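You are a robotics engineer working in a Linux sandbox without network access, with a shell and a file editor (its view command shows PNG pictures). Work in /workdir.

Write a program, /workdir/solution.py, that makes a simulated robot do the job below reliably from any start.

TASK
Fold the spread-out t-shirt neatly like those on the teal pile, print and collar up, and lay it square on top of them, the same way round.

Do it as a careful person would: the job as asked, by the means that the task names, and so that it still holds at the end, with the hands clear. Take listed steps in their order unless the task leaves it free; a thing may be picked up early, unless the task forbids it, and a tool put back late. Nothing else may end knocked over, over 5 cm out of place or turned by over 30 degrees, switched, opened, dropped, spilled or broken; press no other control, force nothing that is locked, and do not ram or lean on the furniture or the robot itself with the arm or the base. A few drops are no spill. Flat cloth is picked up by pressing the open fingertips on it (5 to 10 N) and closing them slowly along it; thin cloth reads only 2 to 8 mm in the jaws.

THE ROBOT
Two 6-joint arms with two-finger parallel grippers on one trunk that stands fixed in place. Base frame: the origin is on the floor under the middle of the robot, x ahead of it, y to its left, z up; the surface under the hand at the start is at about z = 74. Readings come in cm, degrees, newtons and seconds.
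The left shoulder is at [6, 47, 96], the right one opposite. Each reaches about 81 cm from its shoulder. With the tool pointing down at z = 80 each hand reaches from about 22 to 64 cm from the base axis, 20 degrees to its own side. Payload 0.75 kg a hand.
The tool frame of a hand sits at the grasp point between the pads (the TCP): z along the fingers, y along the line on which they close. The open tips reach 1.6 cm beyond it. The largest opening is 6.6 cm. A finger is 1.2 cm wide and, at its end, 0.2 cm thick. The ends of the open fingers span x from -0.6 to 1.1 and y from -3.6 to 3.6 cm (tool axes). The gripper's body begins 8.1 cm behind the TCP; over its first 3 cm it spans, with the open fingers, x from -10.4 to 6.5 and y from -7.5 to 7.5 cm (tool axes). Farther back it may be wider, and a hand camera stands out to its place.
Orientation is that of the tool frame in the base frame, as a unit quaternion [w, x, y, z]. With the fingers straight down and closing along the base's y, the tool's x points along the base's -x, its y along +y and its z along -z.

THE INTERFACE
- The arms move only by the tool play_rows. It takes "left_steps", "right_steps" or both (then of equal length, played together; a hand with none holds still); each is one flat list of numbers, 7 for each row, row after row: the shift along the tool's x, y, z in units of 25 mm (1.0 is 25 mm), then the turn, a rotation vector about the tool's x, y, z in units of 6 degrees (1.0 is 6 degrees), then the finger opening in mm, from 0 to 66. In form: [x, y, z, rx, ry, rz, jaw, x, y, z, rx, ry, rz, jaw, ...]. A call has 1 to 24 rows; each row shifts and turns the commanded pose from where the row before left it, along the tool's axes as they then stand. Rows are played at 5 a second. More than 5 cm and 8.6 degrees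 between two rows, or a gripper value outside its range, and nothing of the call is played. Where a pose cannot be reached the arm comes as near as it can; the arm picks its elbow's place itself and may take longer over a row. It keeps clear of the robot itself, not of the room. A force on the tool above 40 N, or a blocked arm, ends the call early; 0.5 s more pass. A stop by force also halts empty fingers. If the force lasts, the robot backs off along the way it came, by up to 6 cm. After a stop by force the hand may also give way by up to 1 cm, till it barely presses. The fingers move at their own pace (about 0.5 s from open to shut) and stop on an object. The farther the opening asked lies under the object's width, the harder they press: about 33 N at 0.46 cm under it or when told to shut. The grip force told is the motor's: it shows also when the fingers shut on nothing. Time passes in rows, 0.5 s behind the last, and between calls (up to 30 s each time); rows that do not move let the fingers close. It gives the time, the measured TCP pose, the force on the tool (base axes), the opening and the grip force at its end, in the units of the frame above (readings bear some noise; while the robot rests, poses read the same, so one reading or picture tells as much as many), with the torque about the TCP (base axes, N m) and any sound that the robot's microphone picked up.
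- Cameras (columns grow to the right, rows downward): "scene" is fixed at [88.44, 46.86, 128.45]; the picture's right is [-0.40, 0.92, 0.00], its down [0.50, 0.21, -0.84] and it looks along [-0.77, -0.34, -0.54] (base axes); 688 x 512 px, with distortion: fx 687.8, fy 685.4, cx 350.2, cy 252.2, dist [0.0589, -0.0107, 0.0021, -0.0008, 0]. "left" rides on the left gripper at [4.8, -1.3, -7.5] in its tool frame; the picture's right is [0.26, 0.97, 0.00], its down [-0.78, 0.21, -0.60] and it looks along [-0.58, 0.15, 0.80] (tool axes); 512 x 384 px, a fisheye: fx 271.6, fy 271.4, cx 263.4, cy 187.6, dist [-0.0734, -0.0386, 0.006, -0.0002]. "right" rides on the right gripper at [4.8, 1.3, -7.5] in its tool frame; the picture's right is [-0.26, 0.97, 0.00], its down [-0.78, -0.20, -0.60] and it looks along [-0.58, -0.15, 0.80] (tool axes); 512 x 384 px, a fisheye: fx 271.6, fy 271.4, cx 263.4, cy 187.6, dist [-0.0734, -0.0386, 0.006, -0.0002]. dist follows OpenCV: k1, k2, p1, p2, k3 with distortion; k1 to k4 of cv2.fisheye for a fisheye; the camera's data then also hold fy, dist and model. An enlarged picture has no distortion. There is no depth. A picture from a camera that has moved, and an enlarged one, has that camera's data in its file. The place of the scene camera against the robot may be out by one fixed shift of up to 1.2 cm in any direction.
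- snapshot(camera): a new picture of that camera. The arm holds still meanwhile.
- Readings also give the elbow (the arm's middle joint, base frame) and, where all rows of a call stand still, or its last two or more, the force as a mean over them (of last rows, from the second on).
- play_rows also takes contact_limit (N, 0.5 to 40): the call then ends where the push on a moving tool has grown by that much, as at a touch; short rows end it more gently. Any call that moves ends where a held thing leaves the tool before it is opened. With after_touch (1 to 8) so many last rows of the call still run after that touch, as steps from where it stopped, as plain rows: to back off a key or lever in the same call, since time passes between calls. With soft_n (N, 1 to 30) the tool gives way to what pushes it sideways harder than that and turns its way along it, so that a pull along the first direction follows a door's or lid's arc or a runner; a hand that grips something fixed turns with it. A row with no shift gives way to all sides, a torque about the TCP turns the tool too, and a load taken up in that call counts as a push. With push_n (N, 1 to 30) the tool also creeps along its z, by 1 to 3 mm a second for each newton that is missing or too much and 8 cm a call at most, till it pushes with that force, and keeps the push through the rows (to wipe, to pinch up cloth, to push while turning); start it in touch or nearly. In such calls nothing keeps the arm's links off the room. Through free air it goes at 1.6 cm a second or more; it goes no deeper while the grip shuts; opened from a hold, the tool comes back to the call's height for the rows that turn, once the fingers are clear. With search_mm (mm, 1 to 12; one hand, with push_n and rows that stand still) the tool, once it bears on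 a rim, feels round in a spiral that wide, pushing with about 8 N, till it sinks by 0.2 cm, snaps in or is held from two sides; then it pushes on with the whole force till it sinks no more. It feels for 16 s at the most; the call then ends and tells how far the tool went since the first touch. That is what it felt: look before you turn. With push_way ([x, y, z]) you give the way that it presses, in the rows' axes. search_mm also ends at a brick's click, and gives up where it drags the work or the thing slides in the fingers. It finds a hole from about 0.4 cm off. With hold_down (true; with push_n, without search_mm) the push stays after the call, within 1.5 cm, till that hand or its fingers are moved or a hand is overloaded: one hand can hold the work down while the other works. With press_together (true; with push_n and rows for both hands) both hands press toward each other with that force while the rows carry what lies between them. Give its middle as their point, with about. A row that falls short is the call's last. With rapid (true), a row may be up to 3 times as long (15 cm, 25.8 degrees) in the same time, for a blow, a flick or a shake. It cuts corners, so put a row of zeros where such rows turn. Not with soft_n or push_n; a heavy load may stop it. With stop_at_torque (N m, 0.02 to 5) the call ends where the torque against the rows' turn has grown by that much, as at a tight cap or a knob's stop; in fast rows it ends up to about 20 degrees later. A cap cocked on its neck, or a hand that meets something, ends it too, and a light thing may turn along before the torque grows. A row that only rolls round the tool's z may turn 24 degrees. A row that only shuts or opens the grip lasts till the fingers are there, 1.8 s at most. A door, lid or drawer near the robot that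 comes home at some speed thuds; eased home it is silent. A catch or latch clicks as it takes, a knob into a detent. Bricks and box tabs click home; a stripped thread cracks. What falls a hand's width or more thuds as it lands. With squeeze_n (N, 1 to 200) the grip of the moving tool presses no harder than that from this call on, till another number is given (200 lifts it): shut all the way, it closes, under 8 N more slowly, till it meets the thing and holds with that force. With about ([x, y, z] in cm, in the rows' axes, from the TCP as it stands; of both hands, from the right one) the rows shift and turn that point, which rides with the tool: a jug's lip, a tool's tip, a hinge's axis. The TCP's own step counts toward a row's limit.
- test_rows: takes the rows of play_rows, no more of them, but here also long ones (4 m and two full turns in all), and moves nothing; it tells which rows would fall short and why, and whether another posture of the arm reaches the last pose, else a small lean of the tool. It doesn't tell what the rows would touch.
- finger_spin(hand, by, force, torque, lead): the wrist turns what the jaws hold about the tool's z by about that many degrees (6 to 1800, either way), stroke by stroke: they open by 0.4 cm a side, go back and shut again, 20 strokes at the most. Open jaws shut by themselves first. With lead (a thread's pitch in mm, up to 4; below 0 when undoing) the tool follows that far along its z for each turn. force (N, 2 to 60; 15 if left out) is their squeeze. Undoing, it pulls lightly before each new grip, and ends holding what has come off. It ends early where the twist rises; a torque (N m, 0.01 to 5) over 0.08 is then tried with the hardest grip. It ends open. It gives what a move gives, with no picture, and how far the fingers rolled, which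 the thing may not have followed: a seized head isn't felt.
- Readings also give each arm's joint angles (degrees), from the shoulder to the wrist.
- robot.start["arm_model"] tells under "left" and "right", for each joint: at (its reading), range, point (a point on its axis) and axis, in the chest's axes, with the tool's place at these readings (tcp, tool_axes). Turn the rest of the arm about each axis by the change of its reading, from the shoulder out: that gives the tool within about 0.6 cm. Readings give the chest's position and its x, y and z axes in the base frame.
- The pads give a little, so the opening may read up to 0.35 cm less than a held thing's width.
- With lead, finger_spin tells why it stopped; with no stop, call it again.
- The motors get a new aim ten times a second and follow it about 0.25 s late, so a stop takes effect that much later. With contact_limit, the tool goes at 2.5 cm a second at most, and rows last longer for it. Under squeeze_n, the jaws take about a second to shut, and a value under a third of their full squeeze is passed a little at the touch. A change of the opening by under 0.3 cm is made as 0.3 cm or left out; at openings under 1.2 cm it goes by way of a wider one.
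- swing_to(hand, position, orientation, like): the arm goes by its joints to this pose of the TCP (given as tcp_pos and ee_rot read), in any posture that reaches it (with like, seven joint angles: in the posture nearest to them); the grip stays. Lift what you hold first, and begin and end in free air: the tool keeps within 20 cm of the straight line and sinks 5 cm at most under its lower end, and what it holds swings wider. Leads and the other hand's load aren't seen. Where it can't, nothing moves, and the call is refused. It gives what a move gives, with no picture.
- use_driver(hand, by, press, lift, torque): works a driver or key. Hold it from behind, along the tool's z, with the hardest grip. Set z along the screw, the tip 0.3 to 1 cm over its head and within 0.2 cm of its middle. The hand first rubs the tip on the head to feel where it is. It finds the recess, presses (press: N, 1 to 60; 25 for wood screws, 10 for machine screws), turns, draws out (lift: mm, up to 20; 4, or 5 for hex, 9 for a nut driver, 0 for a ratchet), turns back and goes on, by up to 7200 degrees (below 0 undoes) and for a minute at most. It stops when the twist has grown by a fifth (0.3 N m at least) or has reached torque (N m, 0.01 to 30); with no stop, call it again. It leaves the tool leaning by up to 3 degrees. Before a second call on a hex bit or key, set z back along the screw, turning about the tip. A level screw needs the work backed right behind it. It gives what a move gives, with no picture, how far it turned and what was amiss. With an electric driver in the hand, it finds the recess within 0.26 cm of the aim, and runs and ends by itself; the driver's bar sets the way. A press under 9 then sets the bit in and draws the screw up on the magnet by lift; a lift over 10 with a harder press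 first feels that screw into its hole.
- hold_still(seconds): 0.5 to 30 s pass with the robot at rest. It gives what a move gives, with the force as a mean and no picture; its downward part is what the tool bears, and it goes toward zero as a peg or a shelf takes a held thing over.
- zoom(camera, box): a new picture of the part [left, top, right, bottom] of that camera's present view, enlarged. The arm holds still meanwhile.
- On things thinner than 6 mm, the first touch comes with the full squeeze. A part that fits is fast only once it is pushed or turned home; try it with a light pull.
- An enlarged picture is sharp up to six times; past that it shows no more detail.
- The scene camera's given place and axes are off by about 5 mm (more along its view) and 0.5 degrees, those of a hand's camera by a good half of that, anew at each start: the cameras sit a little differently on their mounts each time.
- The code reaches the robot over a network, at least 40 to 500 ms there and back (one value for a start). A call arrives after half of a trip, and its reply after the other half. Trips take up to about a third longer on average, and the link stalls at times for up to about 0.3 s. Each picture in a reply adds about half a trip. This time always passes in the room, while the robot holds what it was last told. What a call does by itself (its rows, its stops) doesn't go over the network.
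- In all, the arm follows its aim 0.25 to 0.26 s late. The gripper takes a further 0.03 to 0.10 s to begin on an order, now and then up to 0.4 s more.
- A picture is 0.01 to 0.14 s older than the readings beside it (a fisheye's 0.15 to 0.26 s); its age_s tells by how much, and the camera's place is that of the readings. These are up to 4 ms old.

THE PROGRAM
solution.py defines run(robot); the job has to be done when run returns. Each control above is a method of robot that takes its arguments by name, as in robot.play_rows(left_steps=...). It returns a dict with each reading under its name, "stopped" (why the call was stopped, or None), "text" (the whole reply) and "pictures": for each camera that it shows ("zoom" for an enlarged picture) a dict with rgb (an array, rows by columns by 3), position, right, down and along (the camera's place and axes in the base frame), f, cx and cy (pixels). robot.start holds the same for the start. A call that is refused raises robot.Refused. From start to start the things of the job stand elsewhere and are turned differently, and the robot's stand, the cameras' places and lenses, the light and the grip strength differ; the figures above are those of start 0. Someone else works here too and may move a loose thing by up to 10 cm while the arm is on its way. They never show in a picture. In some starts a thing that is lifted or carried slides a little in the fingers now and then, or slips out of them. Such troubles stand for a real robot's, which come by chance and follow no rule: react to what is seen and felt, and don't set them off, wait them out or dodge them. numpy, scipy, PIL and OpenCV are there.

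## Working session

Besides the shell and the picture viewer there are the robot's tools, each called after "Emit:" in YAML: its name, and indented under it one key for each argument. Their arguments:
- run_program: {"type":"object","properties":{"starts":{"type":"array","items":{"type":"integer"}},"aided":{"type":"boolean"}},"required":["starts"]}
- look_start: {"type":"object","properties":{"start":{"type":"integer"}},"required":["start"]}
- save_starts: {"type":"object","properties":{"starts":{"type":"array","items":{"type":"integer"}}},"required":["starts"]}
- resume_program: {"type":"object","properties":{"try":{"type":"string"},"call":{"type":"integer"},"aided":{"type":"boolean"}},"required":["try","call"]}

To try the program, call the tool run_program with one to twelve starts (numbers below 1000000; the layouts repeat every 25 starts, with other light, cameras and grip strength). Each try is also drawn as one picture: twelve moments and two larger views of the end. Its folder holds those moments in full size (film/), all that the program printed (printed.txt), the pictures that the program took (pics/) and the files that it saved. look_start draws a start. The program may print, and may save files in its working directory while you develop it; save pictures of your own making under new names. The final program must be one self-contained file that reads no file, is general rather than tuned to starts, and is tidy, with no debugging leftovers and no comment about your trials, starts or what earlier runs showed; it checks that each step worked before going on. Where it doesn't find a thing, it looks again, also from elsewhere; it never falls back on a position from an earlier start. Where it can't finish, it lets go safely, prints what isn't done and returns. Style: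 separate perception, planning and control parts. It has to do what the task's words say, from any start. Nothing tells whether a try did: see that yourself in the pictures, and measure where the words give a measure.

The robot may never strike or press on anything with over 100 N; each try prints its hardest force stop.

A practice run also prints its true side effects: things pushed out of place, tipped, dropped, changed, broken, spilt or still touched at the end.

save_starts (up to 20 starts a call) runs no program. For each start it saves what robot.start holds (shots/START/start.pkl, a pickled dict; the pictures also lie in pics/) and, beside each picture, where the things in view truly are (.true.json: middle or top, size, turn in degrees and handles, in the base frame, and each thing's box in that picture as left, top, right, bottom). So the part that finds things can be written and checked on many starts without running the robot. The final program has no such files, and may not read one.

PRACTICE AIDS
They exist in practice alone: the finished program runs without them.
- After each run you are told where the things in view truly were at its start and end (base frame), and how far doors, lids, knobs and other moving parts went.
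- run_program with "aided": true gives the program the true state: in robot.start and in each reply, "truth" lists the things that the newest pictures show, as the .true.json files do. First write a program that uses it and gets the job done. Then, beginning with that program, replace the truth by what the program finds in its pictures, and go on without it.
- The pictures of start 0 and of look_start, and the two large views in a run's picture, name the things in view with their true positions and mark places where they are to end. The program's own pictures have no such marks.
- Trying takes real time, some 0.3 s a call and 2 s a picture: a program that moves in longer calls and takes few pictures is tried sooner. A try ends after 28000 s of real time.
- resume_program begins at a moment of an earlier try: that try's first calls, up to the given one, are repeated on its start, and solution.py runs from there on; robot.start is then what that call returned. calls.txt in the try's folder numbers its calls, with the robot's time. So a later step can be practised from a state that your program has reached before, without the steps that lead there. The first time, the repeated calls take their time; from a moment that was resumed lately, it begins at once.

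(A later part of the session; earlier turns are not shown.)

```bash
cd /workdir && wc -l src/*.py && cat src/a_head.py src/b_perception.py
```

```text
  152 src/a_head.py
  392 src/b_perception.py
  292 src/c_planning.py
  166 src/d_control.py
  203 src/e_job.py
   90 src/z_debug.py
 1295 total
"""Fold a spread-out t-shirt like those on the pile and lay it square on top of them.

Lengths are in cm, angles in degrees and jaw openings in mm. A hand's pose is that of its fingertips.
"""
import copy
import re
from collections import namedtuple

import cv2
import numpy as np
from scipy.ndimage import map_coordinates
from scipy.spatial.transform import Rotation

HANDS = ("left", "right")
CAMERAS = HANDS + ("scene",)
TABLE = 74.0
UP = np.array([0.0, 0.0, 1.0])
LEFT, RIGHT = 1, -1
OPEN = 66

Pose = namedtuple("Pose", "tip rot jaw")


class Unfinished(Exception):
    """The job cannot be taken further."""


# ---------------------------------------------------------------- geometry

def unit(vector):
    return np.asarray(vector, float) / max(np.linalg.norm(vector), 1e-9)


def heading(yaw):
    return np.array([np.cos(np.radians(yaw)), np.sin(np.radians(yaw)), 0.0])


def yaw_of(vector):
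    return np.degrees(np.arctan2(vector[1], vector[0]))


def wrap(angle, period=360):
    return (angle + period / 2) % period - period / 2


def turn(degrees):
    """Rotation matrix of a rotation vector."""
    return Rotation.from_rotvec(np.radians(degrees)).as_matrix()


def turn_between(first, second):
    """Rotation vector, in the first one's axes, that leads to the second."""
    return np.degrees(Rotation.from_matrix(first.T @ second).as_rotvec())


def tool(yaw):
    """Fingers straight down, closing across the given heading."""
    return turn(UP * yaw) @ np.diag([-1.0, 1.0, -1.0])


def at_height(point, z):
    return np.array([point[0], point[1], z], float)


class Frame:
    """Axes on the table: u runs from hem to collar and v to the left of it."""

    def __init__(self, origin, yaw):
        self.origin, self.yaw = at_height(origin, 0), yaw
        self.u, self.v = heading(yaw), heading(yaw + 90)

    def __call__(self, u, v, z=TABLE):
        return self.origin + u * self.u + v * self.v + z * UP

    def local(self, points):
        offset = np.asarray(points)[..., :2] - self.origin[:2]
        return np.stack([offset @ self.u[:2], offset @ self.v[:2]], -1)

    def toward(self, other, share, pivot=0):
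        """The frame part of the way to another, turning about its point (pivot, 0)."""
        yaw = self.yaw + share * wrap(other.yaw - self.yaw)
        return Frame((1 - share) * self(pivot, 0) + share * other(pivot, 0) - pivot * heading(yaw), yaw)


# ---------------------------------------------------------------- arm model

SHOULDER = {"left": np.array([6.0, 47.0, 96.0]), "right": np.array([6.0, -47.0, 96.0])}
UPPER_ARM, FOREARM, WRIST_TO_TIP, TCP_TO_TIP = 30.6, 30.0, 21.6, 1.6


def bearing(hand, point):
    return yaw_of(point - SHOULDER[hand])


def elbow_and_wrist(hand, tip, rot):
    wrist = tip - WRIST_TO_TIP * rot[:, 2]
    span = wrist - SHOULDER[hand]
    length = np.linalg.norm(span)
    cosine = (UPPER_ARM ** 2 + length ** 2 - FOREARM ** 2) / (2 * UPPER_ARM * length)
    slope = np.arccos(span[2] / length) - np.arccos(min(cosine, 1))
    return SHOULDER[hand] + UPPER_ARM * (heading(yaw_of(span)) * np.sin(slope) + UP * np.cos(slope)), wrist


def reachable(hand, tip, rot):
    """Whether shoulder and elbow stay short of their stops."""
    elbow, wrist = elbow_and_wrist(hand, tip, rot)
    return np.linalg.norm(wrist - SHOULDER[hand]) < 59.6 and elbow[2] - SHOULDER[hand][2] > 6.6


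def lean(hand, tip, rot, axis=None, depth=0.0):
    """Lean the tool outward about a level axis as little as it takes to reach the tip and `depth` below it."""
    tangent = heading(bearing(hand, tip) - 90)
    axis = tangent if axis is None else axis * np.sign(axis @ tangent)
    for angle in range(60):
        leaning = turn(axis * angle) @ rot
        if reachable(hand, tip, leaning) and reachable(hand, tip - depth * UP, leaning):
            break
    return leaning


def tilt(rot):
    return np.degrees(np.arccos(np.clip(-rot[2, 2], -1, 1)))


def error_basis(hand, tip, rot, point):
    """Turn and shift of a point on the hand per degree of each joint's offset and per cm of the shoulder's."""
    shoulder = SHOULDER[hand]
    elbow, wrist = elbow_and_wrist(hand, tip, rot)
    forward = heading(bearing(hand, wrist))
    across, forearm = np.cross(UP, forward), unit(wrist - elbow)
    joints = [(UP, shoulder), (across, shoulder), (forward, shoulder), (across, elbow),
              (forearm, wrist), (unit(np.cross(forearm, rot[:, 2])), wrist), (rot[:, 2], wrist)]
    columns = [np.r_[axis, np.radians(1) * np.cross(axis, point - centre)] for axis, centre in joints]
    return np.c_[np.array(columns).T, np.eye(6)[:, 3:]]


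class Calibration:
    """How far the arms and the cameras truly lie from where they are read."""

    ARM = np.array([1, 1, .3, 1, 2, 2, 3, .3, .3, .3])
    MOUNT = np.array([.3, .3, .3, .25, .25, .25])
    SPREAD = {"left": np.r_[ARM, MOUNT], "right": np.r_[ARM, MOUNT], "scene": np.array([.5, .5, .5, 1, 1, 1])}

    def __init__(self):
        self.values = {camera: np.zeros(len(spread)) for camera, spread in self.SPREAD.items()}

    def shifted(self, hand, tip, rot, sign):
        """The true pose of a read one (sign 1), or the reading of a true one (sign -1)."""
        error = sign * error_basis(hand, tip, rot, tip) @ self.values[hand][:len(self.ARM)]
        return tip + error[3:], turn(error[:3]) @ rot


# ---------------------------------------------------------------- perception

class View:
    """One picture: where it shows cloth or bare table, and the rays along the border between them."""

    TEAL, BRIGHT, TABLE_COLOUR = 0.14, 70, (208, 200, 186)

    def __init__(self, camera, picture, hand_pose=None):
        self.camera = camera
        self.position = np.array(picture["position"], float)
        left, _, right = np.linalg.svd(np.array([picture["right"], picture["down"], picture["along"]], float).T)
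        self.axes = left @ right
        self.lens = np.array([[picture["f"], 0, picture["cx"]],
                              [0, picture.get("fy", picture["f"]), picture["cy"]], [0, 0, 1.0]])
        self.distortion = np.array(picture.get("dist", [0] * 5), float)
        self.fisheye = picture.get("model") == "fisheye"
        self.basis = np.eye(6)
        if hand_pose:
            self.basis = np.c_[error_basis(camera, *hand_pose, self.position), np.kron(np.eye(2), hand_pose[1])]

        red, green, blue = self._balanced(picture["rgb"]).transpose(2, 0, 1)
        teal = np.minimum(green - red, 1.5 * (blue - red)) / (green + red + 20)
        cloth = cv2.morphologyEx((teal > self.TEAL).astype(np.uint8), cv2.MORPH_OPEN, np.ones((3, 3), np.uint8))
        contours = [c for c in cv2.findContours(cloth, cv2.RETR_EXTERNAL, cv2.CHAIN_APPROX_NONE)[0] if len(c) > 30]
        filled = cv2.drawContours(np.zeros_like(cloth), contours, -1, 1, cv2.FILLED) > 0
        self.labels = np.where(filled, 1.0, -1.0 * (green > self.BRIGHT)).astype(np.float32)
        self.printed = (filled & (cloth == 0) & (green > self.BRIGHT)).astype(np.float32)
        self.border = self._rays(self._border_pixels(contours, filled, teal, green))

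    def _balanced(self, rgb):
        """The picture without its camera's grain, cast and gain. The table is the brightest large thing in it."""
        rgb = cv2.GaussianBlur(rgb.astype(np.float32), (0, 0), 0.8)
        low, high = np.percentile(rgb[..., 0], (90, 98))
        table = np.median(rgb[(rgb[..., 0] >= low) & (rgb[..., 0] <= high)], 0)
        return rgb * np.float32(self.TABLE_COLOUR / np.maximum(table, 1))

    def _border_pixels(self, contours, filled, teal, green):
        """Sub-pixel points of the cloth's outline, except where the dark robot or the picture's rim makes it."""
        def sample(image, pixels):
            return map_coordinates(image, pixels.T[::-1], order=1, mode="nearest")

        pixels = np.concatenate([c[::2, 0] for c in contours] + [np.zeros((0, 2))])
        slope_y, slope_x = np.gradient(cv2.GaussianBlur(filled.astype(np.float32), (0, 0), 2))
        out = -np.c_[sample(slope_x, pixels), sample(slope_y, pixels)]
        out /= np.linalg.norm(out, axis=1)[:, None] + 1e-9
        beyond = sample(green, pixels + 3.5 * out)
        good = (beyond > np.maximum(sample(green, pixels - 3 * out), self.BRIGHT))
        good &= sample(teal, pixels + 4 * out) < self.TEAL / 2
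        good &= (pixels > 4).all(1) & (pixels < np.array(filled.shape[::-1]) - 5).all(1)
        if self.fisheye:
            good &= np.linalg.norm(pixels - self.lens[:2, 2], axis=1) < 0.9 * self.lens[0, 0]
        inner, outer = sample(teal, pixels), sample(teal, pixels + 1.5 * out)
        step = np.clip(1.5 * (inner - self.TEAL) / np.maximum(inner - outer, 1e-3), -1, 2)
        return (pixels + out * step[:, None])[good]

    def _rays(self, pixels):
        if not len(pixels):
            return np.zeros((0, 3))
        undistort = cv2.fisheye.undistortPoints if self.fisheye else cv2.undistortPoints
        flat = undistort(pixels.reshape(-1, 1, 2), self.lens, self.distortion).reshape(-1, 2)
        rays = np.c_[flat, np.ones(len(flat))] @ self.axes.T
        rays /= np.linalg.norm(rays, axis=1)[:, None]
        return rays[rays[:, 2] < -0.3]

    def correction(self, calibration):
        """The camera's true place and the turn that puts its rays right."""
        error = self.basis @ calibration.values[self.camera]
        return self.position + error[3:], turn(error[:3])

    def sample(self, image, points, calibration):
        """Values of an image at points of the room; 0 where they are out of view."""
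        position, twist = self.correction(calibration)
        local = (points - position) @ twist @ self.axes
        in_view = local[:, 2] > np.linalg.norm(local, axis=1) * (0.55 if self.fisheye else 0.75)
        local[~in_view] = UP
        project = cv2.fisheye.projectPoints if self.fisheye else cv2.projectPoints
        pixels = project(local.reshape(-1, 1, 3), np.zeros(3), np.zeros(3), self.lens, self.distortion)[0]
        return in_view * map_coordinates(image, pixels.reshape(-1, 2).T[::-1], order=1)


def polygon_distance(points, polygon):
    """Distance from a polygon's outline, negative inside."""
    edges = np.roll(polygon, -1, 0) - polygon
    dx, dy = points[:, :1] - polygon[:, 0], points[:, 1:] - polygon[:, 1]
    along = np.clip((dx * edges[:, 0] + dy * edges[:, 1]) / (edges ** 2).sum(1), 0, 1)
    distance = np.sqrt(((dx - along * edges[:, 0]) ** 2 + (dy - along * edges[:, 1]) ** 2).min(1))
    crossings = ((dy < 0) != (dy < edges[:, 1])) & ((dx * edges[:, 1] < dy * edges[:, 0]) == (edges[:, 1] > 0))
    return np.where(crossings.sum(1) % 2, -distance, distance)


class Garment:
    """A t-shirt's outline on the table, cut off along the folds that it has."""

    HALF = np.array([(0, 16.65), (26.5, 16.65), (24.6, 20.6), (34, 26),
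                     (41.1, 13.8), (44.2, 6.6), (45.1, 5.4), (43.9, 3)])
    PATTERN = np.vstack([HALF, [(43.5, 0)], HALF[::-1] * [1, -1]])
    HEM_CORNER, SLEEVE_CORNER, LENGTH = HALF[0], HALF[3], HALF[:, 0].max()
    X, Y, YAW, SIZE, HEIGHT = range(5)
    SIDE, END = {LEFT: [5, 6], RIGHT: [7, 8]}, [9, 10]
    THIN, NO_FOLD = 0.3, 99

    def __init__(self):
        self.values = np.array([0, 0, 0, 1, self.THIN] + [self.NO_FOLD] * 4 + [-self.NO_FOLD] * 2, float)
        self.prior = self.values.copy()
        self.spread = np.array([20, 20, 30, 0.03] + [0] * 7, float)

    def expect(self, index, value, spread):
        """Set values, and how far a fit may take them from there."""
        self.values[index] = self.prior[index] = value
        self.spread[index] = spread
        return self

    def place(self, frame):
        return self.expect([self.X, self.Y, self.YAW], [*frame.origin[:2], frame.yaw], [20, 20, 30])

    def keep_shape(self, slack):
        """Take the measured shape as known, but for this much slack in the folds."""
        folds = [index for index in self.SIDE[LEFT] + self.SIDE[RIGHT] + self.END if self.spread[index]]
        self.expect(folds, self.values[folds], slack)
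        return self.expect([self.SIZE, self.HEIGHT], self.values[[self.SIZE, self.HEIGHT]], 0)

    def copy(self):
        return copy.deepcopy(self)

    @property
    def frame(self):
        return Frame(self.values[:2], self.values[self.YAW])

    @property
    def size(self):
        return self.values[self.SIZE]

    @property
    def length(self):
        return self.LENGTH * self.size

    @property
    def top(self):
        return TABLE + self.values[self.HEIGHT]

    @property
    def start(self):
        """Where the outline begins along u: at the hem, or at the fold across."""
        return max(self.values[self.END].mean(), 0)

    @property
    def middle(self):
        return self.frame((self.start + self.length) / 2, 0)

    def is_folded(self, side):
        return self.values[self.SIDE[side]].max() < self.NO_FOLD / 2

    def fold_line(self, side, u):
        """Distance from the centre line to the fold on one side."""
        first, last = self.values[self.SIDE[side]]
        return first + (last - first) * (u - self.start) / (self.length - self.start)

    def box(self):
        """With both sides folded: a frame in the middle of the end opposite the collar, the length and the width."""
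        ends = [self.frame(u, (self.fold_line(LEFT, u) - self.fold_line(RIGHT, u)) / 2)
                for u in (self.start, self.length)]
        width = self.values[self.SIDE[LEFT] + self.SIDE[RIGHT]].sum() / 2
        return Frame(ends[0], yaw_of(ends[1] - ends[0])), self.length - self.start, width

    def distance(self, points):
        """Distance from the outline, negative inside."""
        local = self.frame.local(points)
        u, v = local.T
        left, right = self.values[self.END]
        return np.max([polygon_distance(local, self.PATTERN * self.size), v - self.fold_line(LEFT, u),
                       -v - self.fold_line(RIGHT, u), (left + right) / 2 + (left - right) * v / 20 - u], 0)

    def gap(self, other):
        """How far two outlines lie apart at the most."""
        return np.abs(self.distance(other.outline())).max()

    def miss(self, origins, rays):
        """How far rays pass outside the garment, given its thickness."""
        left, right = (self.values[self.HEIGHT] if self.is_folded(side) else self.THIN for side in (LEFT, RIGHT))
        height = np.where(self.frame.local(strike(origins, rays, TABLE))[:, 1] > 0, left, right)
        return np.min([self.distance(strike(origins, rays, TABLE + share * height)) for share in (0.2, 0.85)], 0)

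    def outline(self, step=1.0):
        """Evenly spaced points of the outline."""
        corners = np.vstack([self.PATTERN, self.PATTERN[:1]]) * self.size
        run = np.r_[0, np.cumsum(np.linalg.norm(np.diff(corners, axis=0), axis=1))]
        u, v = (np.interp(np.arange(0, run[-1], step), run, axis) for axis in corners.T)
        u = np.maximum(u, self.start)
        v = np.clip(v, -self.fold_line(RIGHT, u), self.fold_line(LEFT, u))
        cells = np.unique(np.round(np.c_[u, v] / step), axis=0, return_index=True)[1]
        return np.array([self.frame(u[i], v[i]) for i in cells])


def strike(origins, rays, z):
    """Where rays meet a level."""
    return origins + rays * ((z - origins[:, 2]) / rays[:, 2])[:, None]


class Sight:
    """Pictures of one state of the table, taken together."""

    XS, YS = np.arange(5.0, 100), np.arange(-65.0, 75)
    GRID = np.stack(np.meshgrid(XS, YS, [TABLE], indexing="ij"), -1).reshape(-1, 3)

    def __init__(self, views, calibration):
        self.views, self.calibration = views, calibration

    def around(self, point, radius):
        """The same pictures, with only the border that lies near a point."""
        views = [copy.copy(view) for view in self.views]
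        for view in views:
            origins, rays = Sight([view], self.calibration).rays()
            view.border = view.border[np.linalg.norm(strike(origins, rays, TABLE) - point, axis=1) < radius]
        return Sight(views, self.calibration)

    def rays(self):
        origins, rays = [], []
        for view in self.views:
            position, twist = view.correction(self.calibration)
            origins.append(np.tile(position, (len(view.border), 1)))
            rays.append(view.border @ twist.T)
        return np.concatenate(origins), np.concatenate(rays)

    def cloth_at(self, points):
        """1 where the pictures show cloth, -1 where they show none, 0 where they don't tell."""
        votes = np.array([view.sample(view.labels, points, self.calibration) for view in self.views])
        return votes.sum(0) / np.maximum(np.abs(votes).sum(0), 1)

    def cover(self, garment):
        """Area of cloth less area of bare table within a garment's outline."""
        return self.cloth_at(self.GRID[garment.distance(self.GRID) < 0]).sum()

    def print_on(self, garment):
        """Area and middle of the print that shows on top of a garment, from the picture with the best view of it."""
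        cells = self.GRID[garment.distance(self.GRID) < -1.5] + UP * (garment.top - TABLE)

        def quality(view):
            seen = np.abs(view.sample(view.labels, cells, self.calibration)).mean()
            return seen ** 4 * unit(view.position - cells.mean(0))[2]

        view = max(self.views, key=quality)
        printed = view.sample(view.printed, cells, self.calibration)
        return printed.sum(), printed @ cells / max(printed.sum(), 1e-9)

    def search(self, garment, turns, radius=np.inf, others=()):
        """Move a garment to where it covers most cloth and least table, within a radius of where it was."""
        cloth = self.cloth_at(self.GRID)
        for other in others:
            cloth[other.distance(self.GRID) < 1] = -1
        cloth = cloth.reshape(len(self.XS), -1)
        allowed = np.linalg.norm(self.GRID - garment.middle, axis=1) < radius
        span = np.arange(-36.0, 37)
        patch = np.stack(np.meshgrid(span, span, indexing="ij"), -1).reshape(-1, 2)
        pivot, trial, found = (garment.start + garment.length) / 2, garment.copy(), []
        for yaw in garment.frame.yaw + np.asarray(turns):
            inside = trial.place(Frame(-pivot * heading(yaw), yaw)).distance(patch) < 0
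            score = cv2.filter2D(cloth, -1, inside.reshape(len(span), -1) * 1.0, borderType=cv2.BORDER_CONSTANT)
            score = np.where(allowed, score.ravel(), -np.inf)
            found.append((score.max(), yaw, score.argmax()))
        _, yaw, cell = max(found)
        garment.place(Frame(self.GRID[cell] - pivot * heading(yaw), yaw))

    def fit(self, garments, calibrate=False, scales=(3, 2, 2, 1.3, 1.3, .8, .8, .5, .5, .4, .4)):
        """Fit outlines, and the calibration if asked, to the border rays. Returns how many rays agree."""
        cameras = list(self.calibration.values) if calibrate else []
        for scale in scales:
            origins, rays = self.rays()
            misses = np.array([garment.miss(origins, rays) for garment in garments])
            owner, miss = misses.argmin(0), misses.min(0)
            reach = (TABLE - origins[:, 2]) / rays[:, 2]
            slopes, pulls, spreads, normal = [], [], [], np.zeros((len(miss), 2))
            for number, garment in enumerate(garments):
                mine = (owner == number) & (miss < 12)
                slope = np.zeros((len(miss), len(garment.values)))
                for index in np.flatnonzero(garment.spread):
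                    trial = garment.copy()
                    trial.values[index] += 1e-4
                    slope[mine, index] = (trial.miss(origins[mine], rays[mine]) - miss[mine]) / 1e-4
                normal -= slope[:, :2]
                slopes.append(slope)
                pulls.append(garment.prior - garment.values)
                spreads.append(garment.spread)
            shift = np.c_[normal, -(normal * rays[:, :2]).sum(1) / rays[:, 2]]
            by_pose = np.c_[np.radians(1) * reach[:, None] * np.cross(rays, shift), shift]
            parts = np.split(by_pose, np.cumsum([len(view.border) for view in self.views])[:-1])
            for camera in cameras:
                values = self.calibration.values[camera]
                slopes.append(np.vstack([part @ view.basis if view.camera == camera
                                         else np.zeros((len(part), len(values)))
                                         for part, view in zip(parts, self.views)]))
                pulls.append(-values)
                spreads.append(Calibration.SPREAD[camera])
            slope, pull, spread = np.hstack(slopes), np.concatenate(pulls), np.concatenate(spreads)
            stiffness = 1 / np.maximum(spread, 1e-6) ** 2
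            weight = 0.3 * (45 / np.maximum(reach, 35)) ** 2 / (scale ** 2 + miss ** 2) / (1 + (miss / scale / 3) ** 2)
            step = np.linalg.solve(slope.T @ (slope * weight[:, None]) + np.diag(stiffness),
                                   stiffness * pull - slope.T @ (weight * miss))
            for values in [g.values for g in garments] + [self.calibration.values[c] for c in cameras]:
                values += step[:len(values)]
                step = step[len(values):]
        return np.exp(-(miss / 0.4) ** 2).sum()

    def border_of(self, garment, others=()):
        """Border points that belong to a garment, and how far outside its outline each lies."""
        origins, rays = self.rays()
        miss = garment.miss(origins, rays)
        mine = miss < np.min([np.full(len(miss), 12.0)] + [other.miss(origins, rays) for other in others], 0)
        return strike(origins, rays, (TABLE + garment.top) / 2)[mine], miss[mine]

    def edge(self, frame, u, side, expected):
        """How far to one side the cloth reaches at a place along a frame."""
        vs = np.arange(4, expected + 2, 0.1)
        cloth = self.cloth_at(np.array([frame(u, side * v, TABLE + Garment.THIN) for v in vs]))
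        bare = np.flatnonzero(cloth < 0)
        return vs[bare[0]] if len(bare) else expected

    def agreement(self, garment, others=()):
        """Share of the border near a garment that runs along its outline; a print's border doesn't count."""
        miss = self.border_of(garment, others)[1]
        if garment.start > 0:
            miss = miss[miss > -2.5]
        return (np.sum(np.abs(miss) < 1.5) + 10) / (len(miss) + 10)

    def protrusion(self, garment, others=()):
        """How far cloth sticks out of a garment's outline."""
        miss = np.sort(self.border_of(garment, others)[1])
        return miss[-8] if len(miss) > 8 else np.inf

    def support(self, garment, others=()):
        """Share of a garment's outline that the pictures bear out."""
        points, miss = self.border_of(garment, others)
        points = points[np.abs(miss) < 1, :2]
        if not len(points):
            return 0.0
        gaps = np.linalg.norm(garment.outline()[:, None, :2] - points, axis=2).min(1)
        return np.mean(gaps < 1.5 + garment.values[Garment.HEIGHT] / 4)


def folded(size, width, length, height):
    """Outline of a fully folded shirt of about these measures."""
    garment = Garment().expect(Garment.SIZE, size, 0).expect(Garment.HEIGHT, height, 0.4 * height)
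    garment.expect(Garment.SIDE[LEFT] + Garment.SIDE[RIGHT], width / 2, 1.5)
    return garment.expect(Garment.END, garment.length - length, 2)


def find_spread_shirt(sight):
    """Find the spread shirt and calibrate the arms and cameras on its outline."""
    shirt = Garment()
    sight.search(shirt, range(-180, 180, 5))
    sight.fit([shirt], calibrate=True, scales=(6, 6, 4, 4, 3, 3, 2, 2, 1.3, 1.3, .8, .8, .5, .5))
    return shirt


def find_pile(sight, shirt):
    """Find the pile, and which way round it lies: the collar takes up one end, so the print lies nearer the other."""
    pile = folded(shirt.size, 0.42 * shirt.length, 0.5 * shirt.length, 4)
    sight.search(pile, range(-90, 90, 6), others=[shirt])
    pivot = (pile.start + pile.length) / 2
    trials = [pile.copy().place(Frame(pile.middle - pivot * heading(yaw), yaw))
              for yaw in wrap(pile.frame.yaw + np.arange(0, 360, 90))]

    def merit(trial):
        agreeing = sight.fit([shirt.copy(), trial])
        _, length, width = trial.box()
        area, middle = sight.print_on(trial)
        return length > width, area > 10 and (trial.middle - middle) @ trial.frame.u > 0.5, agreeing

    return max(trials, key=merit)


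def find_again(sight, shirt, pile):
    """Find shirt and pile near where they should be."""
    shirt, pile = shirt.copy(), pile.copy()
    sight.search(shirt, range(-24, 25, 4), 15, others=[pile])
    sight.search(pile, range(-18, 19, 6), 12, others=[shirt])
    sight.fit([shirt, pile])
    return shirt, pile


def find_hem(sight, strip):
    """Put a strip's outline on its hem end, which alone lies on the table; unchanged if that isn't seen."""
    seen = strip.copy().keep_shape(0.7)
    agreeing = sight.around(strip.frame(0, 0), 14).fit([seen])
    return seen if agreeing > 30 and np.linalg.norm(seen.frame(0, 0) - strip.frame(0, 0)) < 6 else strip


def measure_stack(sight, pile, thickness=3.5):
    """With the shirt on the pile: how far it overhangs, and the area and middle of its print."""
    stack = pile.copy().expect(Garment.HEIGHT, pile.values[Garment.HEIGHT] + thickness, 0)
    return sight.protrusion(stack), *sight.print_on(stack)
```

```bash
cd /workdir && cat src/c_planning.py src/d_control.py
```

```text
# ---------------------------------------------------------------- planning

VIEWPOINTS = [{"left": ((42, 30, 98), 50), "right": ((40, -4, 98), -50)},
              {"left": ((45, 33, 106), -80), "right": ((40, -22, 106), 80)},
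              {"left": ((28, 22, 110), 0), "right": ((30, -14, 110), 20)}]
NEAREST_X = 25.0  # nearer than this, a hand at the table meets the robot's own frame
HALF_SPAN = 7.2  # half the distance at which the hands can work side by side

# A station is a place for the shirt where both hands reach all that a fold needs. The shirt is slid there by
# two fingertips (holds, in its own axes), on a way that bulges round the pile.
Station = namedtuple("Station", "frame holds bulge")
SIDE_STATIONS = {LEFT: Station(Frame((39.5, -4), 62), {"left": (38, 12), "right": (7, -13)}, (0, 0)),
                 RIGHT: Station(Frame((30.5, -5.5), 84), {"left": (35, 5), "right": (3, 4)}, (0, 0))}
ACROSS_STATION = Station(Frame((69.5, 1.5), 181.5), {"left": (40.5, 0), "right": (12, 0.5)}, (5, 6))

# A grip is the pose in which open fingers press on the cloth, the hand's shift while they close and the least
# thickness that they have to get.
Grip = namedtuple("Grip", "pose shift thickness", defaults=[0.08])


def reaching(hand, tip, yaw, jaw, depth=1.0):
    """Pose at a tip, with the fingers as nearly straight down as the reach allows."""
    return Pose(tip, lean(hand, tip, tool(yaw), depth=depth), jaw)


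def view_poses(viewpoint):
    return {hand: reaching(hand, np.array(tip, float), yaw, OPEN) for hand, (tip, yaw) in viewpoint.items()}


def viewpoints_over(pile):
    """The right hand's camera above each long side of the pile in turn."""
    return [{"left": VIEWPOINTS[2]["left"], "right": (pile.middle + (0, -7 * side, 32), 80 * side)}
            for side in (LEFT, RIGHT)]


def raised(pose, height):
    return pose._replace(tip=pose.tip + height * UP)


def clear_of_pile(station, shirt, pile):
    """The station, moved to the left as far as it takes for the shirt to lie clear of the pile."""
    frame = station.frame
    while pile.distance(shirt.copy().place(frame).outline()).min() < 2.5:
        frame = Frame(frame.origin + (0, 0.5, 0), frame.yaw)
    return station._replace(frame=frame)


def fold_line(shirt, side, width):
    """Where to fold a side, by u. The second side makes up for some of what the first is off."""
    def line(u):
        off = width / 2 - shirt.fold_line(-side, u) if shirt.is_folded(-side) else 0
        return width / 2 + np.clip(0.6 * off, -1, 1)
    return line


def plan_slide(shirt, station):
    """Fingertip paths that slide the shirt to a station and keep it taut between the hands."""
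    start, goal = shirt.frame, station.frame
    bulge = at_height(station.bulge, 0) * min(abs(wrap(goal.yaw - start.yaw)) / 90, 1)

    def frame_at(share):
        frame = start.toward(goal, share, shirt.length / 2)
        return Frame(frame.origin + bulge * np.sin(np.pi * share), frame.yaw)

    def usable(hand, hold):
        tips = [frame_at(share)(*hold) for share in (0, 0.5, 1)]
        return all(tip[0] > NEAREST_X + 1.5 and tilt(reaching(hand, tip, 0, 0).rot) < 30 for tip in tips)

    inside = start.local(Sight.GRID[shirt.distance(Sight.GRID) < -2.8])
    holds = {}
    for hand, wanted in station.holds.items():
        nearest = inside[np.argsort(np.linalg.norm(inside - np.multiply(wanted, shirt.size), axis=1))]
        holds[hand] = next((hold for hold in nearest if usable(hand, hold)), None)
    if any(hold is None for hold in holds.values()) or np.linalg.norm(holds["left"] - holds["right"]) < 20:
        raise Unfinished("the shirt lies where the hands cannot slide it")

    way = max(np.linalg.norm(goal(*hold) - start(*hold)) for hold in holds.values())
    frames = [frame_at(share) for share in np.linspace(0, 1, int(way / 1.6) + 3)]
    halfway, paths = frame_at(0.5), {}
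    for hand, hold in holds.items():
        stretch = 0.5 * unit(hold - np.mean(list(holds.values()), 0))
        yaw = bearing(hand, halfway(*hold)) - halfway.yaw
        paths[hand] = [reaching(hand, frame(*(hold + stretch * min(i / 3, 1)), shirt.top), frame.yaw + yaw, 0, depth=3)
                       for i, frame in enumerate(frames)]
    return paths


class SideFold:
    """One side is taken at hem and sleeve, carried over in an arc and stroked flat."""

    JAW, STROKE_JAW = 40, 25
    EDGE = {"left": (32.3, 25.0), "right": (2.2, 16.65)}
    # Cloth in the fingers and in the bend of the fold, and the way that the body is drawn along.
    TAKE_UP = {LEFT: {"left": 8.8, "right": 6.8}, RIGHT: {"left": 9.8, "right": 5.4}}
    STROKE = {"left": 6.0, "right": 3.8}

    def __init__(self, shirt, side, line, edges):
        frame, self.inward = shirt.frame, -side * shirt.frame.v
        self.yaw, self.grips, self.ends = frame.yaw, {}, {}
        self.height = (shirt.top if shirt.is_folded(-side) else TABLE + 0.6) + 1.7
        for hand, (u, v) in edges.items():
            tip, rot = frame(u, side * (v - 1), TABLE + Garment.THIN), tool(frame.yaw)
            pose = Pose(tip, lean(hand, tip, rot, axis=rot[:, 1], depth=2), self.JAW)
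            self.grips[hand] = Grip(pose, self.inward * 0.9)
            self.ends[hand] = frame(u, side * min(2 * line(u) - v + self.TAKE_UP[side][hand], v - 2), self.height)

    def within_reach(self):
        grips = [grip.pose for grip in self.grips.values()]
        strokes = [path[-1] for path in self.release().values()]
        return (all(tilt(pose.rot) < 20 for pose in grips) and all(tilt(pose.rot) < 30 for pose in strokes)
                and all(pose.tip[0] > NEAREST_X - 1.5 for pose in grips + strokes))

    def carry(self, tips):
        paths = {}
        for hand, start in tips.items():
            end = self.ends[hand] + 1.3 * UP
            rise = 0.4 * np.linalg.norm(end - start)
            paths[hand] = [reaching(hand, start + (end - start) * (1 - np.cos(angle)) / 2 + rise * np.sin(angle) * UP,
                                    self.yaw, 0) for angle in np.linspace(0, np.pi, 13)[1:]]
        return paths

    def release(self):
        return {hand: [reaching(hand, end + self.inward * way, self.yaw, jaw)
                       for way, jaw in stroke(self.STROKE[hand], self.STROKE_JAW)]
                for hand, end in self.ends.items()}


def stroke(length, jaw):
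    """Way and jaw opening, step by step, of letting go and stroking on."""
    return [(0, 0), (0.25, jaw)] + [(0.25 + length * share, jaw) for share in (0.15, 0.4, 0.7, 1)]


def side_by_side(frame, places, jaws=0, half_span=HALF_SPAN, splay=70, pitch=0):
    """Paths of both hands, leaning apart, through places (u, z) on the axis of a frame that points ahead."""
    paths = {}
    for hand, side in zip(HANDS, (LEFT, RIGHT)):
        rot = turn(pitch * frame.v - 10 * side * frame.u) @ tool(frame.yaw + side * splay)
        tips = [frame(u, side * half_span, z) for u, z in places]
        paths[hand] = [Pose(tip, lean(hand, tip, rot, depth=1.5), jaw)
                       for tip, jaw in zip(tips, np.broadcast_to(jaws, len(tips)))]
    return paths


def joined(*parts):
    return {hand: [pose for part in parts for pose in part[hand]] for hand in parts[0]}


class FoldAcross:
    """The strip is lifted by its shoulders, which draws the hem nearer, and the collar is laid over the hem."""

    JAW, SPLAY, LIFT, ROLL = 40, 50, 21.5, 13
    MAX_TILT = 47  # a hand that leans farther has no bend left in its wrist
    INSET = 2.4, 0.85  # from the collar's end and from the side
    GATHER = 0.3  # way of each hand toward the middle as it closes
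    DRAWN, STROKE = 0.62 * LIFT, 6.0
    BEND, BEYOND_GRIP = 4.6, 6.4  # cloth in the bend of the fold, and from where the hands let go to the collar's end

    def __init__(self, strip, length):
        box, self.strip_length, _ = strip.box()
        self.frame, self.length = Frame(box(self.strip_length, 0), box.yaw + 180), length
        half_width = np.mean([strip.fold_line(side, strip.length) for side in (LEFT, RIGHT)])
        half_span = max(half_width - self.INSET[1], HALF_SPAN)
        poses = side_by_side(self.frame, [(self.INSET[0], TABLE + 0.5)], self.JAW, half_span, self.SPLAY)
        self.grips = {hand: Grip(poses[hand][0], 0.9 * heading(self.frame.yaw + side * (self.SPLAY - 90)))
                      for hand, side in zip(HANDS, (LEFT, RIGHT))}
        self.half_span = half_span - self.GATHER

    def within_reach(self):
        return (all(NEAREST_X + 0.5 < grip.pose.tip[0] < NEAREST_X + 5.5 for grip in self.grips.values())
                and all(abs(self.frame(u, 0)[1]) < 4.5 for u in (0, self.strip_length - 6)))

    def paths(self, frame, places, jaws=0):
        return side_by_side(frame, places, jaws, self.half_span, self.SPLAY)

    def lift(self):
        return self.paths(self.frame, [(self.INSET[0] + 0.7 + np.sin(np.pi * share), TABLE + 1 + self.LIFT * share)
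                                       for share in np.linspace(0, 1, 8)[1:]])

    def drawn(self, strip):
        """The strip's outline, moved as far as lifting it draws the hem."""
        return strip.copy().place(Frame(strip.frame(self.DRAWN, 0), strip.frame.yaw))

    def spine(self, drawn):
        """Frame in the middle of the fold that gives the upper half its length, with the hem lying as it does."""
        hem = drawn.box()[0].origin
        yaw = yaw_of(hem - self.frame(self.INSET[0], 0, 0))
        return Frame(hem - (self.strip_length - self.length - self.BEND) * heading(yaw), yaw)

    def carry(self, spine):
        """The collar is let down again and rolled over low, since the sleeves would swing open if they hung free.

        The lean of the stroke is taken early, so that the arms lag in the same way all along.
        """
        start, end = spine.local(self.frame(self.INSET[0] + 0.7, 0))[0], self.length - self.BEYOND_GRIP
        low = TABLE + self.ROLL
        down = self.paths(spine, [(start, low + 4), (start + 1, low + 1), (start + 4, low), (start + 9, low)])
        over = self.paths(spine, [(4, low + 1), (9, low), (end - 2, TABLE + 9), (end, TABLE + 4.5)])
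        return joined(down, self.steady(over, spine))

    def release(self, spine):
        return self.steady(self.stroke(spine), spine)

    def back(self, height):
        """Both hands above where they took the collar."""
        return self.paths(self.frame, [(self.INSET[0] + 0.3, TABLE + height)])

    def pull(self):
        """For either hand, a fingertip's way on the strip that pulls the drawn hem out again."""
        start = self.strip_length - 2 * self.DRAWN
        places = [(start + way, TABLE + 1) for way in np.linspace(0, self.DRAWN, 9)]
        return side_by_side(self.frame, places, 0, 2, self.SPLAY)

    def stroke(self, spine):
        """Letting go and stroking on, as far as both hands reach."""
        for length in np.arange(self.STROKE, 0, -0.5):
            ways, jaws = zip(*stroke(length, 25))
            paths = self.paths(spine, [(self.length - self.BEYOND_GRIP + way, TABLE + 3.5) for way in ways], jaws)
            if all(tilt(path[-1].rot) < self.MAX_TILT for path in paths.values()):
                break
        return paths

    def steady(self, paths, spine):
        last = self.stroke(spine)
        return {hand: [pose._replace(rot=last[hand][-1].rot) for pose in path] for hand, path in paths.items()}


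class Transfer:
    """The folded shirt is taken at the corners of its fold and drawn onto the pile from behind.

    Only the fold is lifted, since the sides would spring open if the shirt hung.
    """

    JAW, INSET = 55, 1.2
    OVERHANG = 2.6  # of the fold, behind the fingertips
    HEIGHT = 7.5  # over the pile, at which the fold passes clear of its edge
    REACH = 74  # of the left hand at that height
    PITCH = 10  # at the end, to keep the fingers off the robot's frame

    def __init__(self, parcel, pile):
        self.frame, self.length, self.width = parcel.box()
        poses = side_by_side(self.frame, [(self.INSET, TABLE + 1.3)], self.JAW)
        self.grips = {hand: Grip(path[0], self.frame.u * 0.9, 0.4) for hand, path in poses.items()}
        box, length, _ = pile.box()
        start = (length - self.length) / 2
        start += max(NEAREST_X - 1.6 - box(start + self.OVERHANG, 0)[0], 0)
        self.target, self.top, self.behind = Frame(box(start, 0), box.yaw), pile.top, length - start + 1.5

    def offset(self, u):
        """How far to the left of its target the fold has to stay for the left hand to reach it."""
        along, across = self.target.local(SHOULDER["left"]) - (u, HALF_SPAN)
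        return max(across - np.sqrt(max(self.REACH ** 2 - along ** 2, 0)), 0)

    def within_reach(self):
        return abs(wrap(self.target.yaw - self.frame.yaw)) < 45 and self.offset(self.OVERHANG) < 1.5

    def at(self, u, v, height, jaw=0):
        pitch = np.interp(u, (self.OVERHANG + 3, self.length / 2), (self.PITCH, 0))
        return side_by_side(Frame(self.target(0, v), self.target.yaw), [(u, self.top + height)], jaw, pitch=pitch)

    def round_the_corner(self):
        start = Frame(self.frame(self.INSET + 0.9, 0), self.frame.yaw)
        beside = min(self.target.local(start.origin)[1], self.width + 2)
        corner = Frame(self.target(self.behind, beside), self.target.yaw)
        rising = [side_by_side(start.toward(corner, share), [(0, self.top + self.HEIGHT * share)])
                  for share in (0.4, 1)]
        return joined(*rising, self.at(self.behind, self.offset(self.behind), self.HEIGHT))

    def place_of(self, tips):
        return self.target.local(list(tips.values())).mean(0)

    def draw(self, tips):
        """Legs over the pile's far edge to its axis and along that; the last ones are short, to come in square."""
        def place(u):
            height = np.interp(u, (self.OVERHANG + 1, self.length / 2), (3.2, self.HEIGHT))
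            return self.at(u, max(self.offset(u), self.offset(self.behind) - 0.55 * (self.behind - u)), height)

        start = np.clip(self.place_of(tips)[0], self.OVERHANG + 0.5, self.behind)
        ends = [start] + [u for u in (self.length / 2, *np.add(self.OVERHANG, (4, 1, 0))) if u < start]
        return [joined(*map(place, np.linspace(first, last, int((first - last) / 2.2) + 3)[1:]))
                for first, last in zip(ends, ends[1:])]

    def set_down(self, tips):
        """The way down to the pile from where the hands are, and grips on the fold as it then lies."""
        u, v = self.place_of(tips)
        u = max(u - 1.5, self.OVERHANG)
        poses = self.at(u, v, 1.3, self.JAW)
        return self.at(u, v, 3.2), {hand: Grip(path[0], self.target.u * 0.9) for hand, path in poses.items()}

    def release(self):
        return joined(*[self.at(self.OVERHANG, 0, 2.9, jaw) for jaw in (0, 28, 28, 28)])


# ---------------------------------------------------------------- control

class Arms:
    """Moves the hands through true poses, and tells where they are and whether they hold cloth."""

    MAX_SHIFT, MAX_TURN = 4.9, 8.4
    CLOSING = (0, .13, .26, .39, .52, .65, 1, 1, 1)  # a small last step would be left out, and the grip be weak

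    def __init__(self, robot, calibration):
        self.robot, self.calibration, self.reading = robot, calibration, robot.start
        self.taken = {}
        self.aim = {hand: Pose(*self.read(hand), min(10 * self.reading[f"{hand}_opening"], OPEN)) for hand in HANDS}

    def read(self, hand):
        w, x, y, z = self.reading[f"{hand}_ee_rot"]
        rot = Rotation.from_quat([x, y, z, w]).as_matrix()
        return np.array(self.reading[f"{hand}_tcp_pos"]) + TCP_TO_TIP * rot[:, 2], rot

    def pose(self, hand):
        return Pose(*self.calibration.shifted(hand, *self.read(hand), 1), self.aim[hand].jaw)

    def tips(self):
        return {hand: self.pose(hand).tip for hand in HANDS}

    def holds(self, hand, thickness=0.08):
        return (self.aim[hand].jaw == 0 and self.reading[f"{hand}_opening"] > thickness
                and self.reading[f"{hand}_grasp_force"] > 0.7)

    def empty(self):
        return [hand for hand in HANDS if not self.holds(hand)]

    def follow(self, paths, step=4.4, trim=(0, 0, 0), at_once=24, **options):
        """Go through paths of equal length. `trim` is the share of the present lag to make up for, by axis."""
        poses = {}
        for hand, path in paths.items():
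            lag = np.clip(self.aim[hand].tip - self.read(hand)[0], -2.5, 2.5) * trim
            poses[hand] = [self.aim[hand]]
            for pose in path:
                tip, rot = self.calibration.shifted(hand, pose.tip, pose.rot, -1)
                poses[hand].append(Pose(tip + lag, rot, pose.jaw))
        rows = []
        for legs in zip(*[zip(path, path[1:]) for path in poses.values()]):
            count = max(max(np.linalg.norm(b.tip - a.tip) / step, np.linalg.norm(turn_between(a.rot, b.rot)) / 7.5)
                        for a, b in legs)
            for share in np.linspace(0, 1, int(count) + 2)[1:]:
                rows.append({hand: self._between(hand, a, b, share) for hand, (a, b) in zip(poses, legs)})
        return self._play(rows, at_once, options)

    @staticmethod
    def _between(hand, first, second, share):
        tip = first.tip + share * (second.tip - first.tip)
        rot = first.rot @ turn(share * turn_between(first.rot, second.rot))
        return Pose(tip, lean(hand, tip, rot), first.jaw + share * (second.jaw - first.jaw))

    def _step(self, hand, pose):
        """The seven numbers that take a hand's aim toward a pose."""
        aim = self.aim[hand]
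        twist = turn_between(aim.rot, pose.rot)
        twist *= min(1, self.MAX_TURN / max(np.linalg.norm(twist), 1e-9))
        rot = aim.rot @ turn(twist)
        swing = TCP_TO_TIP * (rot[:, 2] - aim.rot[:, 2])
        shift = pose.tip - aim.tip - swing
        shift *= min(1, self.MAX_SHIFT / max(np.linalg.norm(shift), 1e-9))
        self.aim[hand] = Pose(aim.tip + shift + swing, rot, float(np.clip(pose.jaw, 0, OPEN)))
        return [float(value) for value in (*aim.rot.T @ shift / 2.5, *twist / 6, self.aim[hand].jaw)]

    def _call(self, batch, options):
        """Play rows in one call. Returns how many of them were played, and why the call was stopped."""
        steps, aims = {f"{hand}_steps": [] for hand in batch[0]}, [dict(self.aim)]
        for row in batch:
            for hand, pose in row.items():
                steps[f"{hand}_steps"] += self._step(hand, pose)
            aims.append(dict(self.aim))
        try:
            self.reading = self.robot.play_rows(**steps, **options)
        except self.robot.Refused:
            self.reading = self.robot.hold_still(seconds=0.5)
            gaps = [sum(np.linalg.norm(aim[hand].tip - self.read(hand)[0]) for hand in HANDS) for aim in aims]
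            done = len(batch) if gaps[-1] < min(gaps) + 2 else int(np.argmin(gaps))
            self.aim = aims[done]
            return done, ""
        stopped = self.reading["stopped"] or ""
        early = re.search(r"(?:stopped in|the arm can:) row (\d+)", self.reading["text"])
        done = int(np.clip(int(early.group(1)), 1, len(batch))) if early else len(batch)
        if early or stopped or "push_n" in options:
            for hand, pose in batch[done - 1].items():
                self.aim[hand] = Pose(*self.read(hand), pose.jaw)
        return done, stopped

    def _play(self, rows, at_once, options):
        """Play rows, going on past those that fall short. False if a force, a loss or repeated stops ended it."""
        stops, pressing = 0, "push_n" in options
        while rows:
            done, stopped = self._call(rows[:at_once], options)
            stops += done < len(rows[:at_once])
            if (stopped and not (pressing and "left the tool" in stopped)) or stops > 8:
                return False
            last, rows = rows[max(done - 1, 0)], rows[done:]
            if pressing and rows:
                sunk = {hand: self.aim[hand].tip[2] - pose.tip[2] for hand, pose in last.items()}
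                rows = [{hand: raised(pose, sunk[hand]) for hand, pose in row.items()} for row in [last] * 2 + rows]
        return True

    def travel(self, goals):
        """Rise clear of the cloth, then go to poses in free air."""
        paths = {}
        for hand, goal in goals.items():
            here = self.pose(hand)
            clear = raised(here, float(np.clip(TABLE + 15 - here.tip[2], 0, 8)))
            paths[hand] = [clear, goal, goal]
        if not self.follow(paths):
            raise Unfinished("an arm was stopped on its way")

    def hover(self, poses):
        """Come to rest above poses, from the outside so that the hands keep apart while they turn."""
        above = {hand: raised(pose, 7) for hand, pose in poses.items()}
        outward = 4 * unit(above["left"].tip - above["right"].tip)
        self.travel({hand: pose._replace(tip=pose.tip + side * outward + 4 * UP)
                     for (hand, pose), side in zip(sorted(above.items()), (LEFT, RIGHT))})
        self.follow({hand: [pose, pose] for hand, pose in above.items()})

    def press(self, paths, force, rest):
        """Set the fingertips on the first poses of paths, then go along them while pressing down."""
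        self.follow({hand: [raised(path[0], 2), raised(path[0], 0.6)] for hand, path in paths.items()})
        return self.follow({hand: [raised(path[0], 0.2)] * rest + [raised(pose, 0.2) for pose in path[1:]]
                            for hand, path in paths.items()}, trim=(1, 1, 0.7), push_n=force)

    def pinch(self, grips):
        """Press the open fingers on the cloth, close them slowly and lift a little. Returns the hands that missed."""
        self.press({hand: [Pose(pose.tip + shift * share, pose.rot, pose.jaw * (1 - share)) for share in self.CLOSING]
                    for hand, (pose, shift, _) in grips.items()}, force=6, rest=6)
        self.follow({hand: [Pose(pose.tip + shift + 2 * UP, pose.rot, 0)] for hand, (pose, shift, _) in grips.items()})
        self.taken = {hand: self.pose(hand) for hand in HANDS}
        return [hand for hand, grip in grips.items() if not self.holds(hand, grip.thickness)]

    def take(self, grips):
        """Pinch the cloth, once more and a little farther in with a hand that misses. Returns whether all hold it."""
        missed = self.pinch(grips)
        if missed:
            self.let_go(missed)
            missed = self.pinch({hand: Grip(pose._replace(tip=pose.tip + shift), shift)
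                                 for hand, (pose, shift, _) in grips.items() if hand in missed})
        return not missed

    def carry(self, paths, **pace):
        """Go through paths with the cloth. Returns whether both hands got there with it."""
        return self.follow(paths, **pace) and not self.empty()

    def put_back(self, paths):
        """Go back along paths, from as far as the hands have come to where they took the cloth, and let go."""
        gone = np.argmin([np.linalg.norm(pose.tip - self.pose("left").tip) for pose in paths["left"]])
        self.follow({hand: path[gone::-1] + [self.taken[hand]] for hand, path in paths.items()}, step=3.5)
        self.let_go()

    def let_go(self, hands=HANDS):
        """Lift the fingertips off, open them and rise."""
        poses = {hand: self.pose(hand) for hand in hands}
        self.follow({hand: [raised(pose, 1.5), raised(pose, 1.8)._replace(jaw=28), raised(pose, 7)._replace(jaw=28)]
                     for hand, pose in poses.items()})

    def views(self, cameras=CAMERAS, pictures=None):
        """New pictures, or given ones, of the robot as it stands."""
        return [View(camera, (pictures or self.robot.snapshot(camera=camera)["pictures"])[camera],
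                     self.read(camera) if camera in HANDS else None) for camera in cameras]
```

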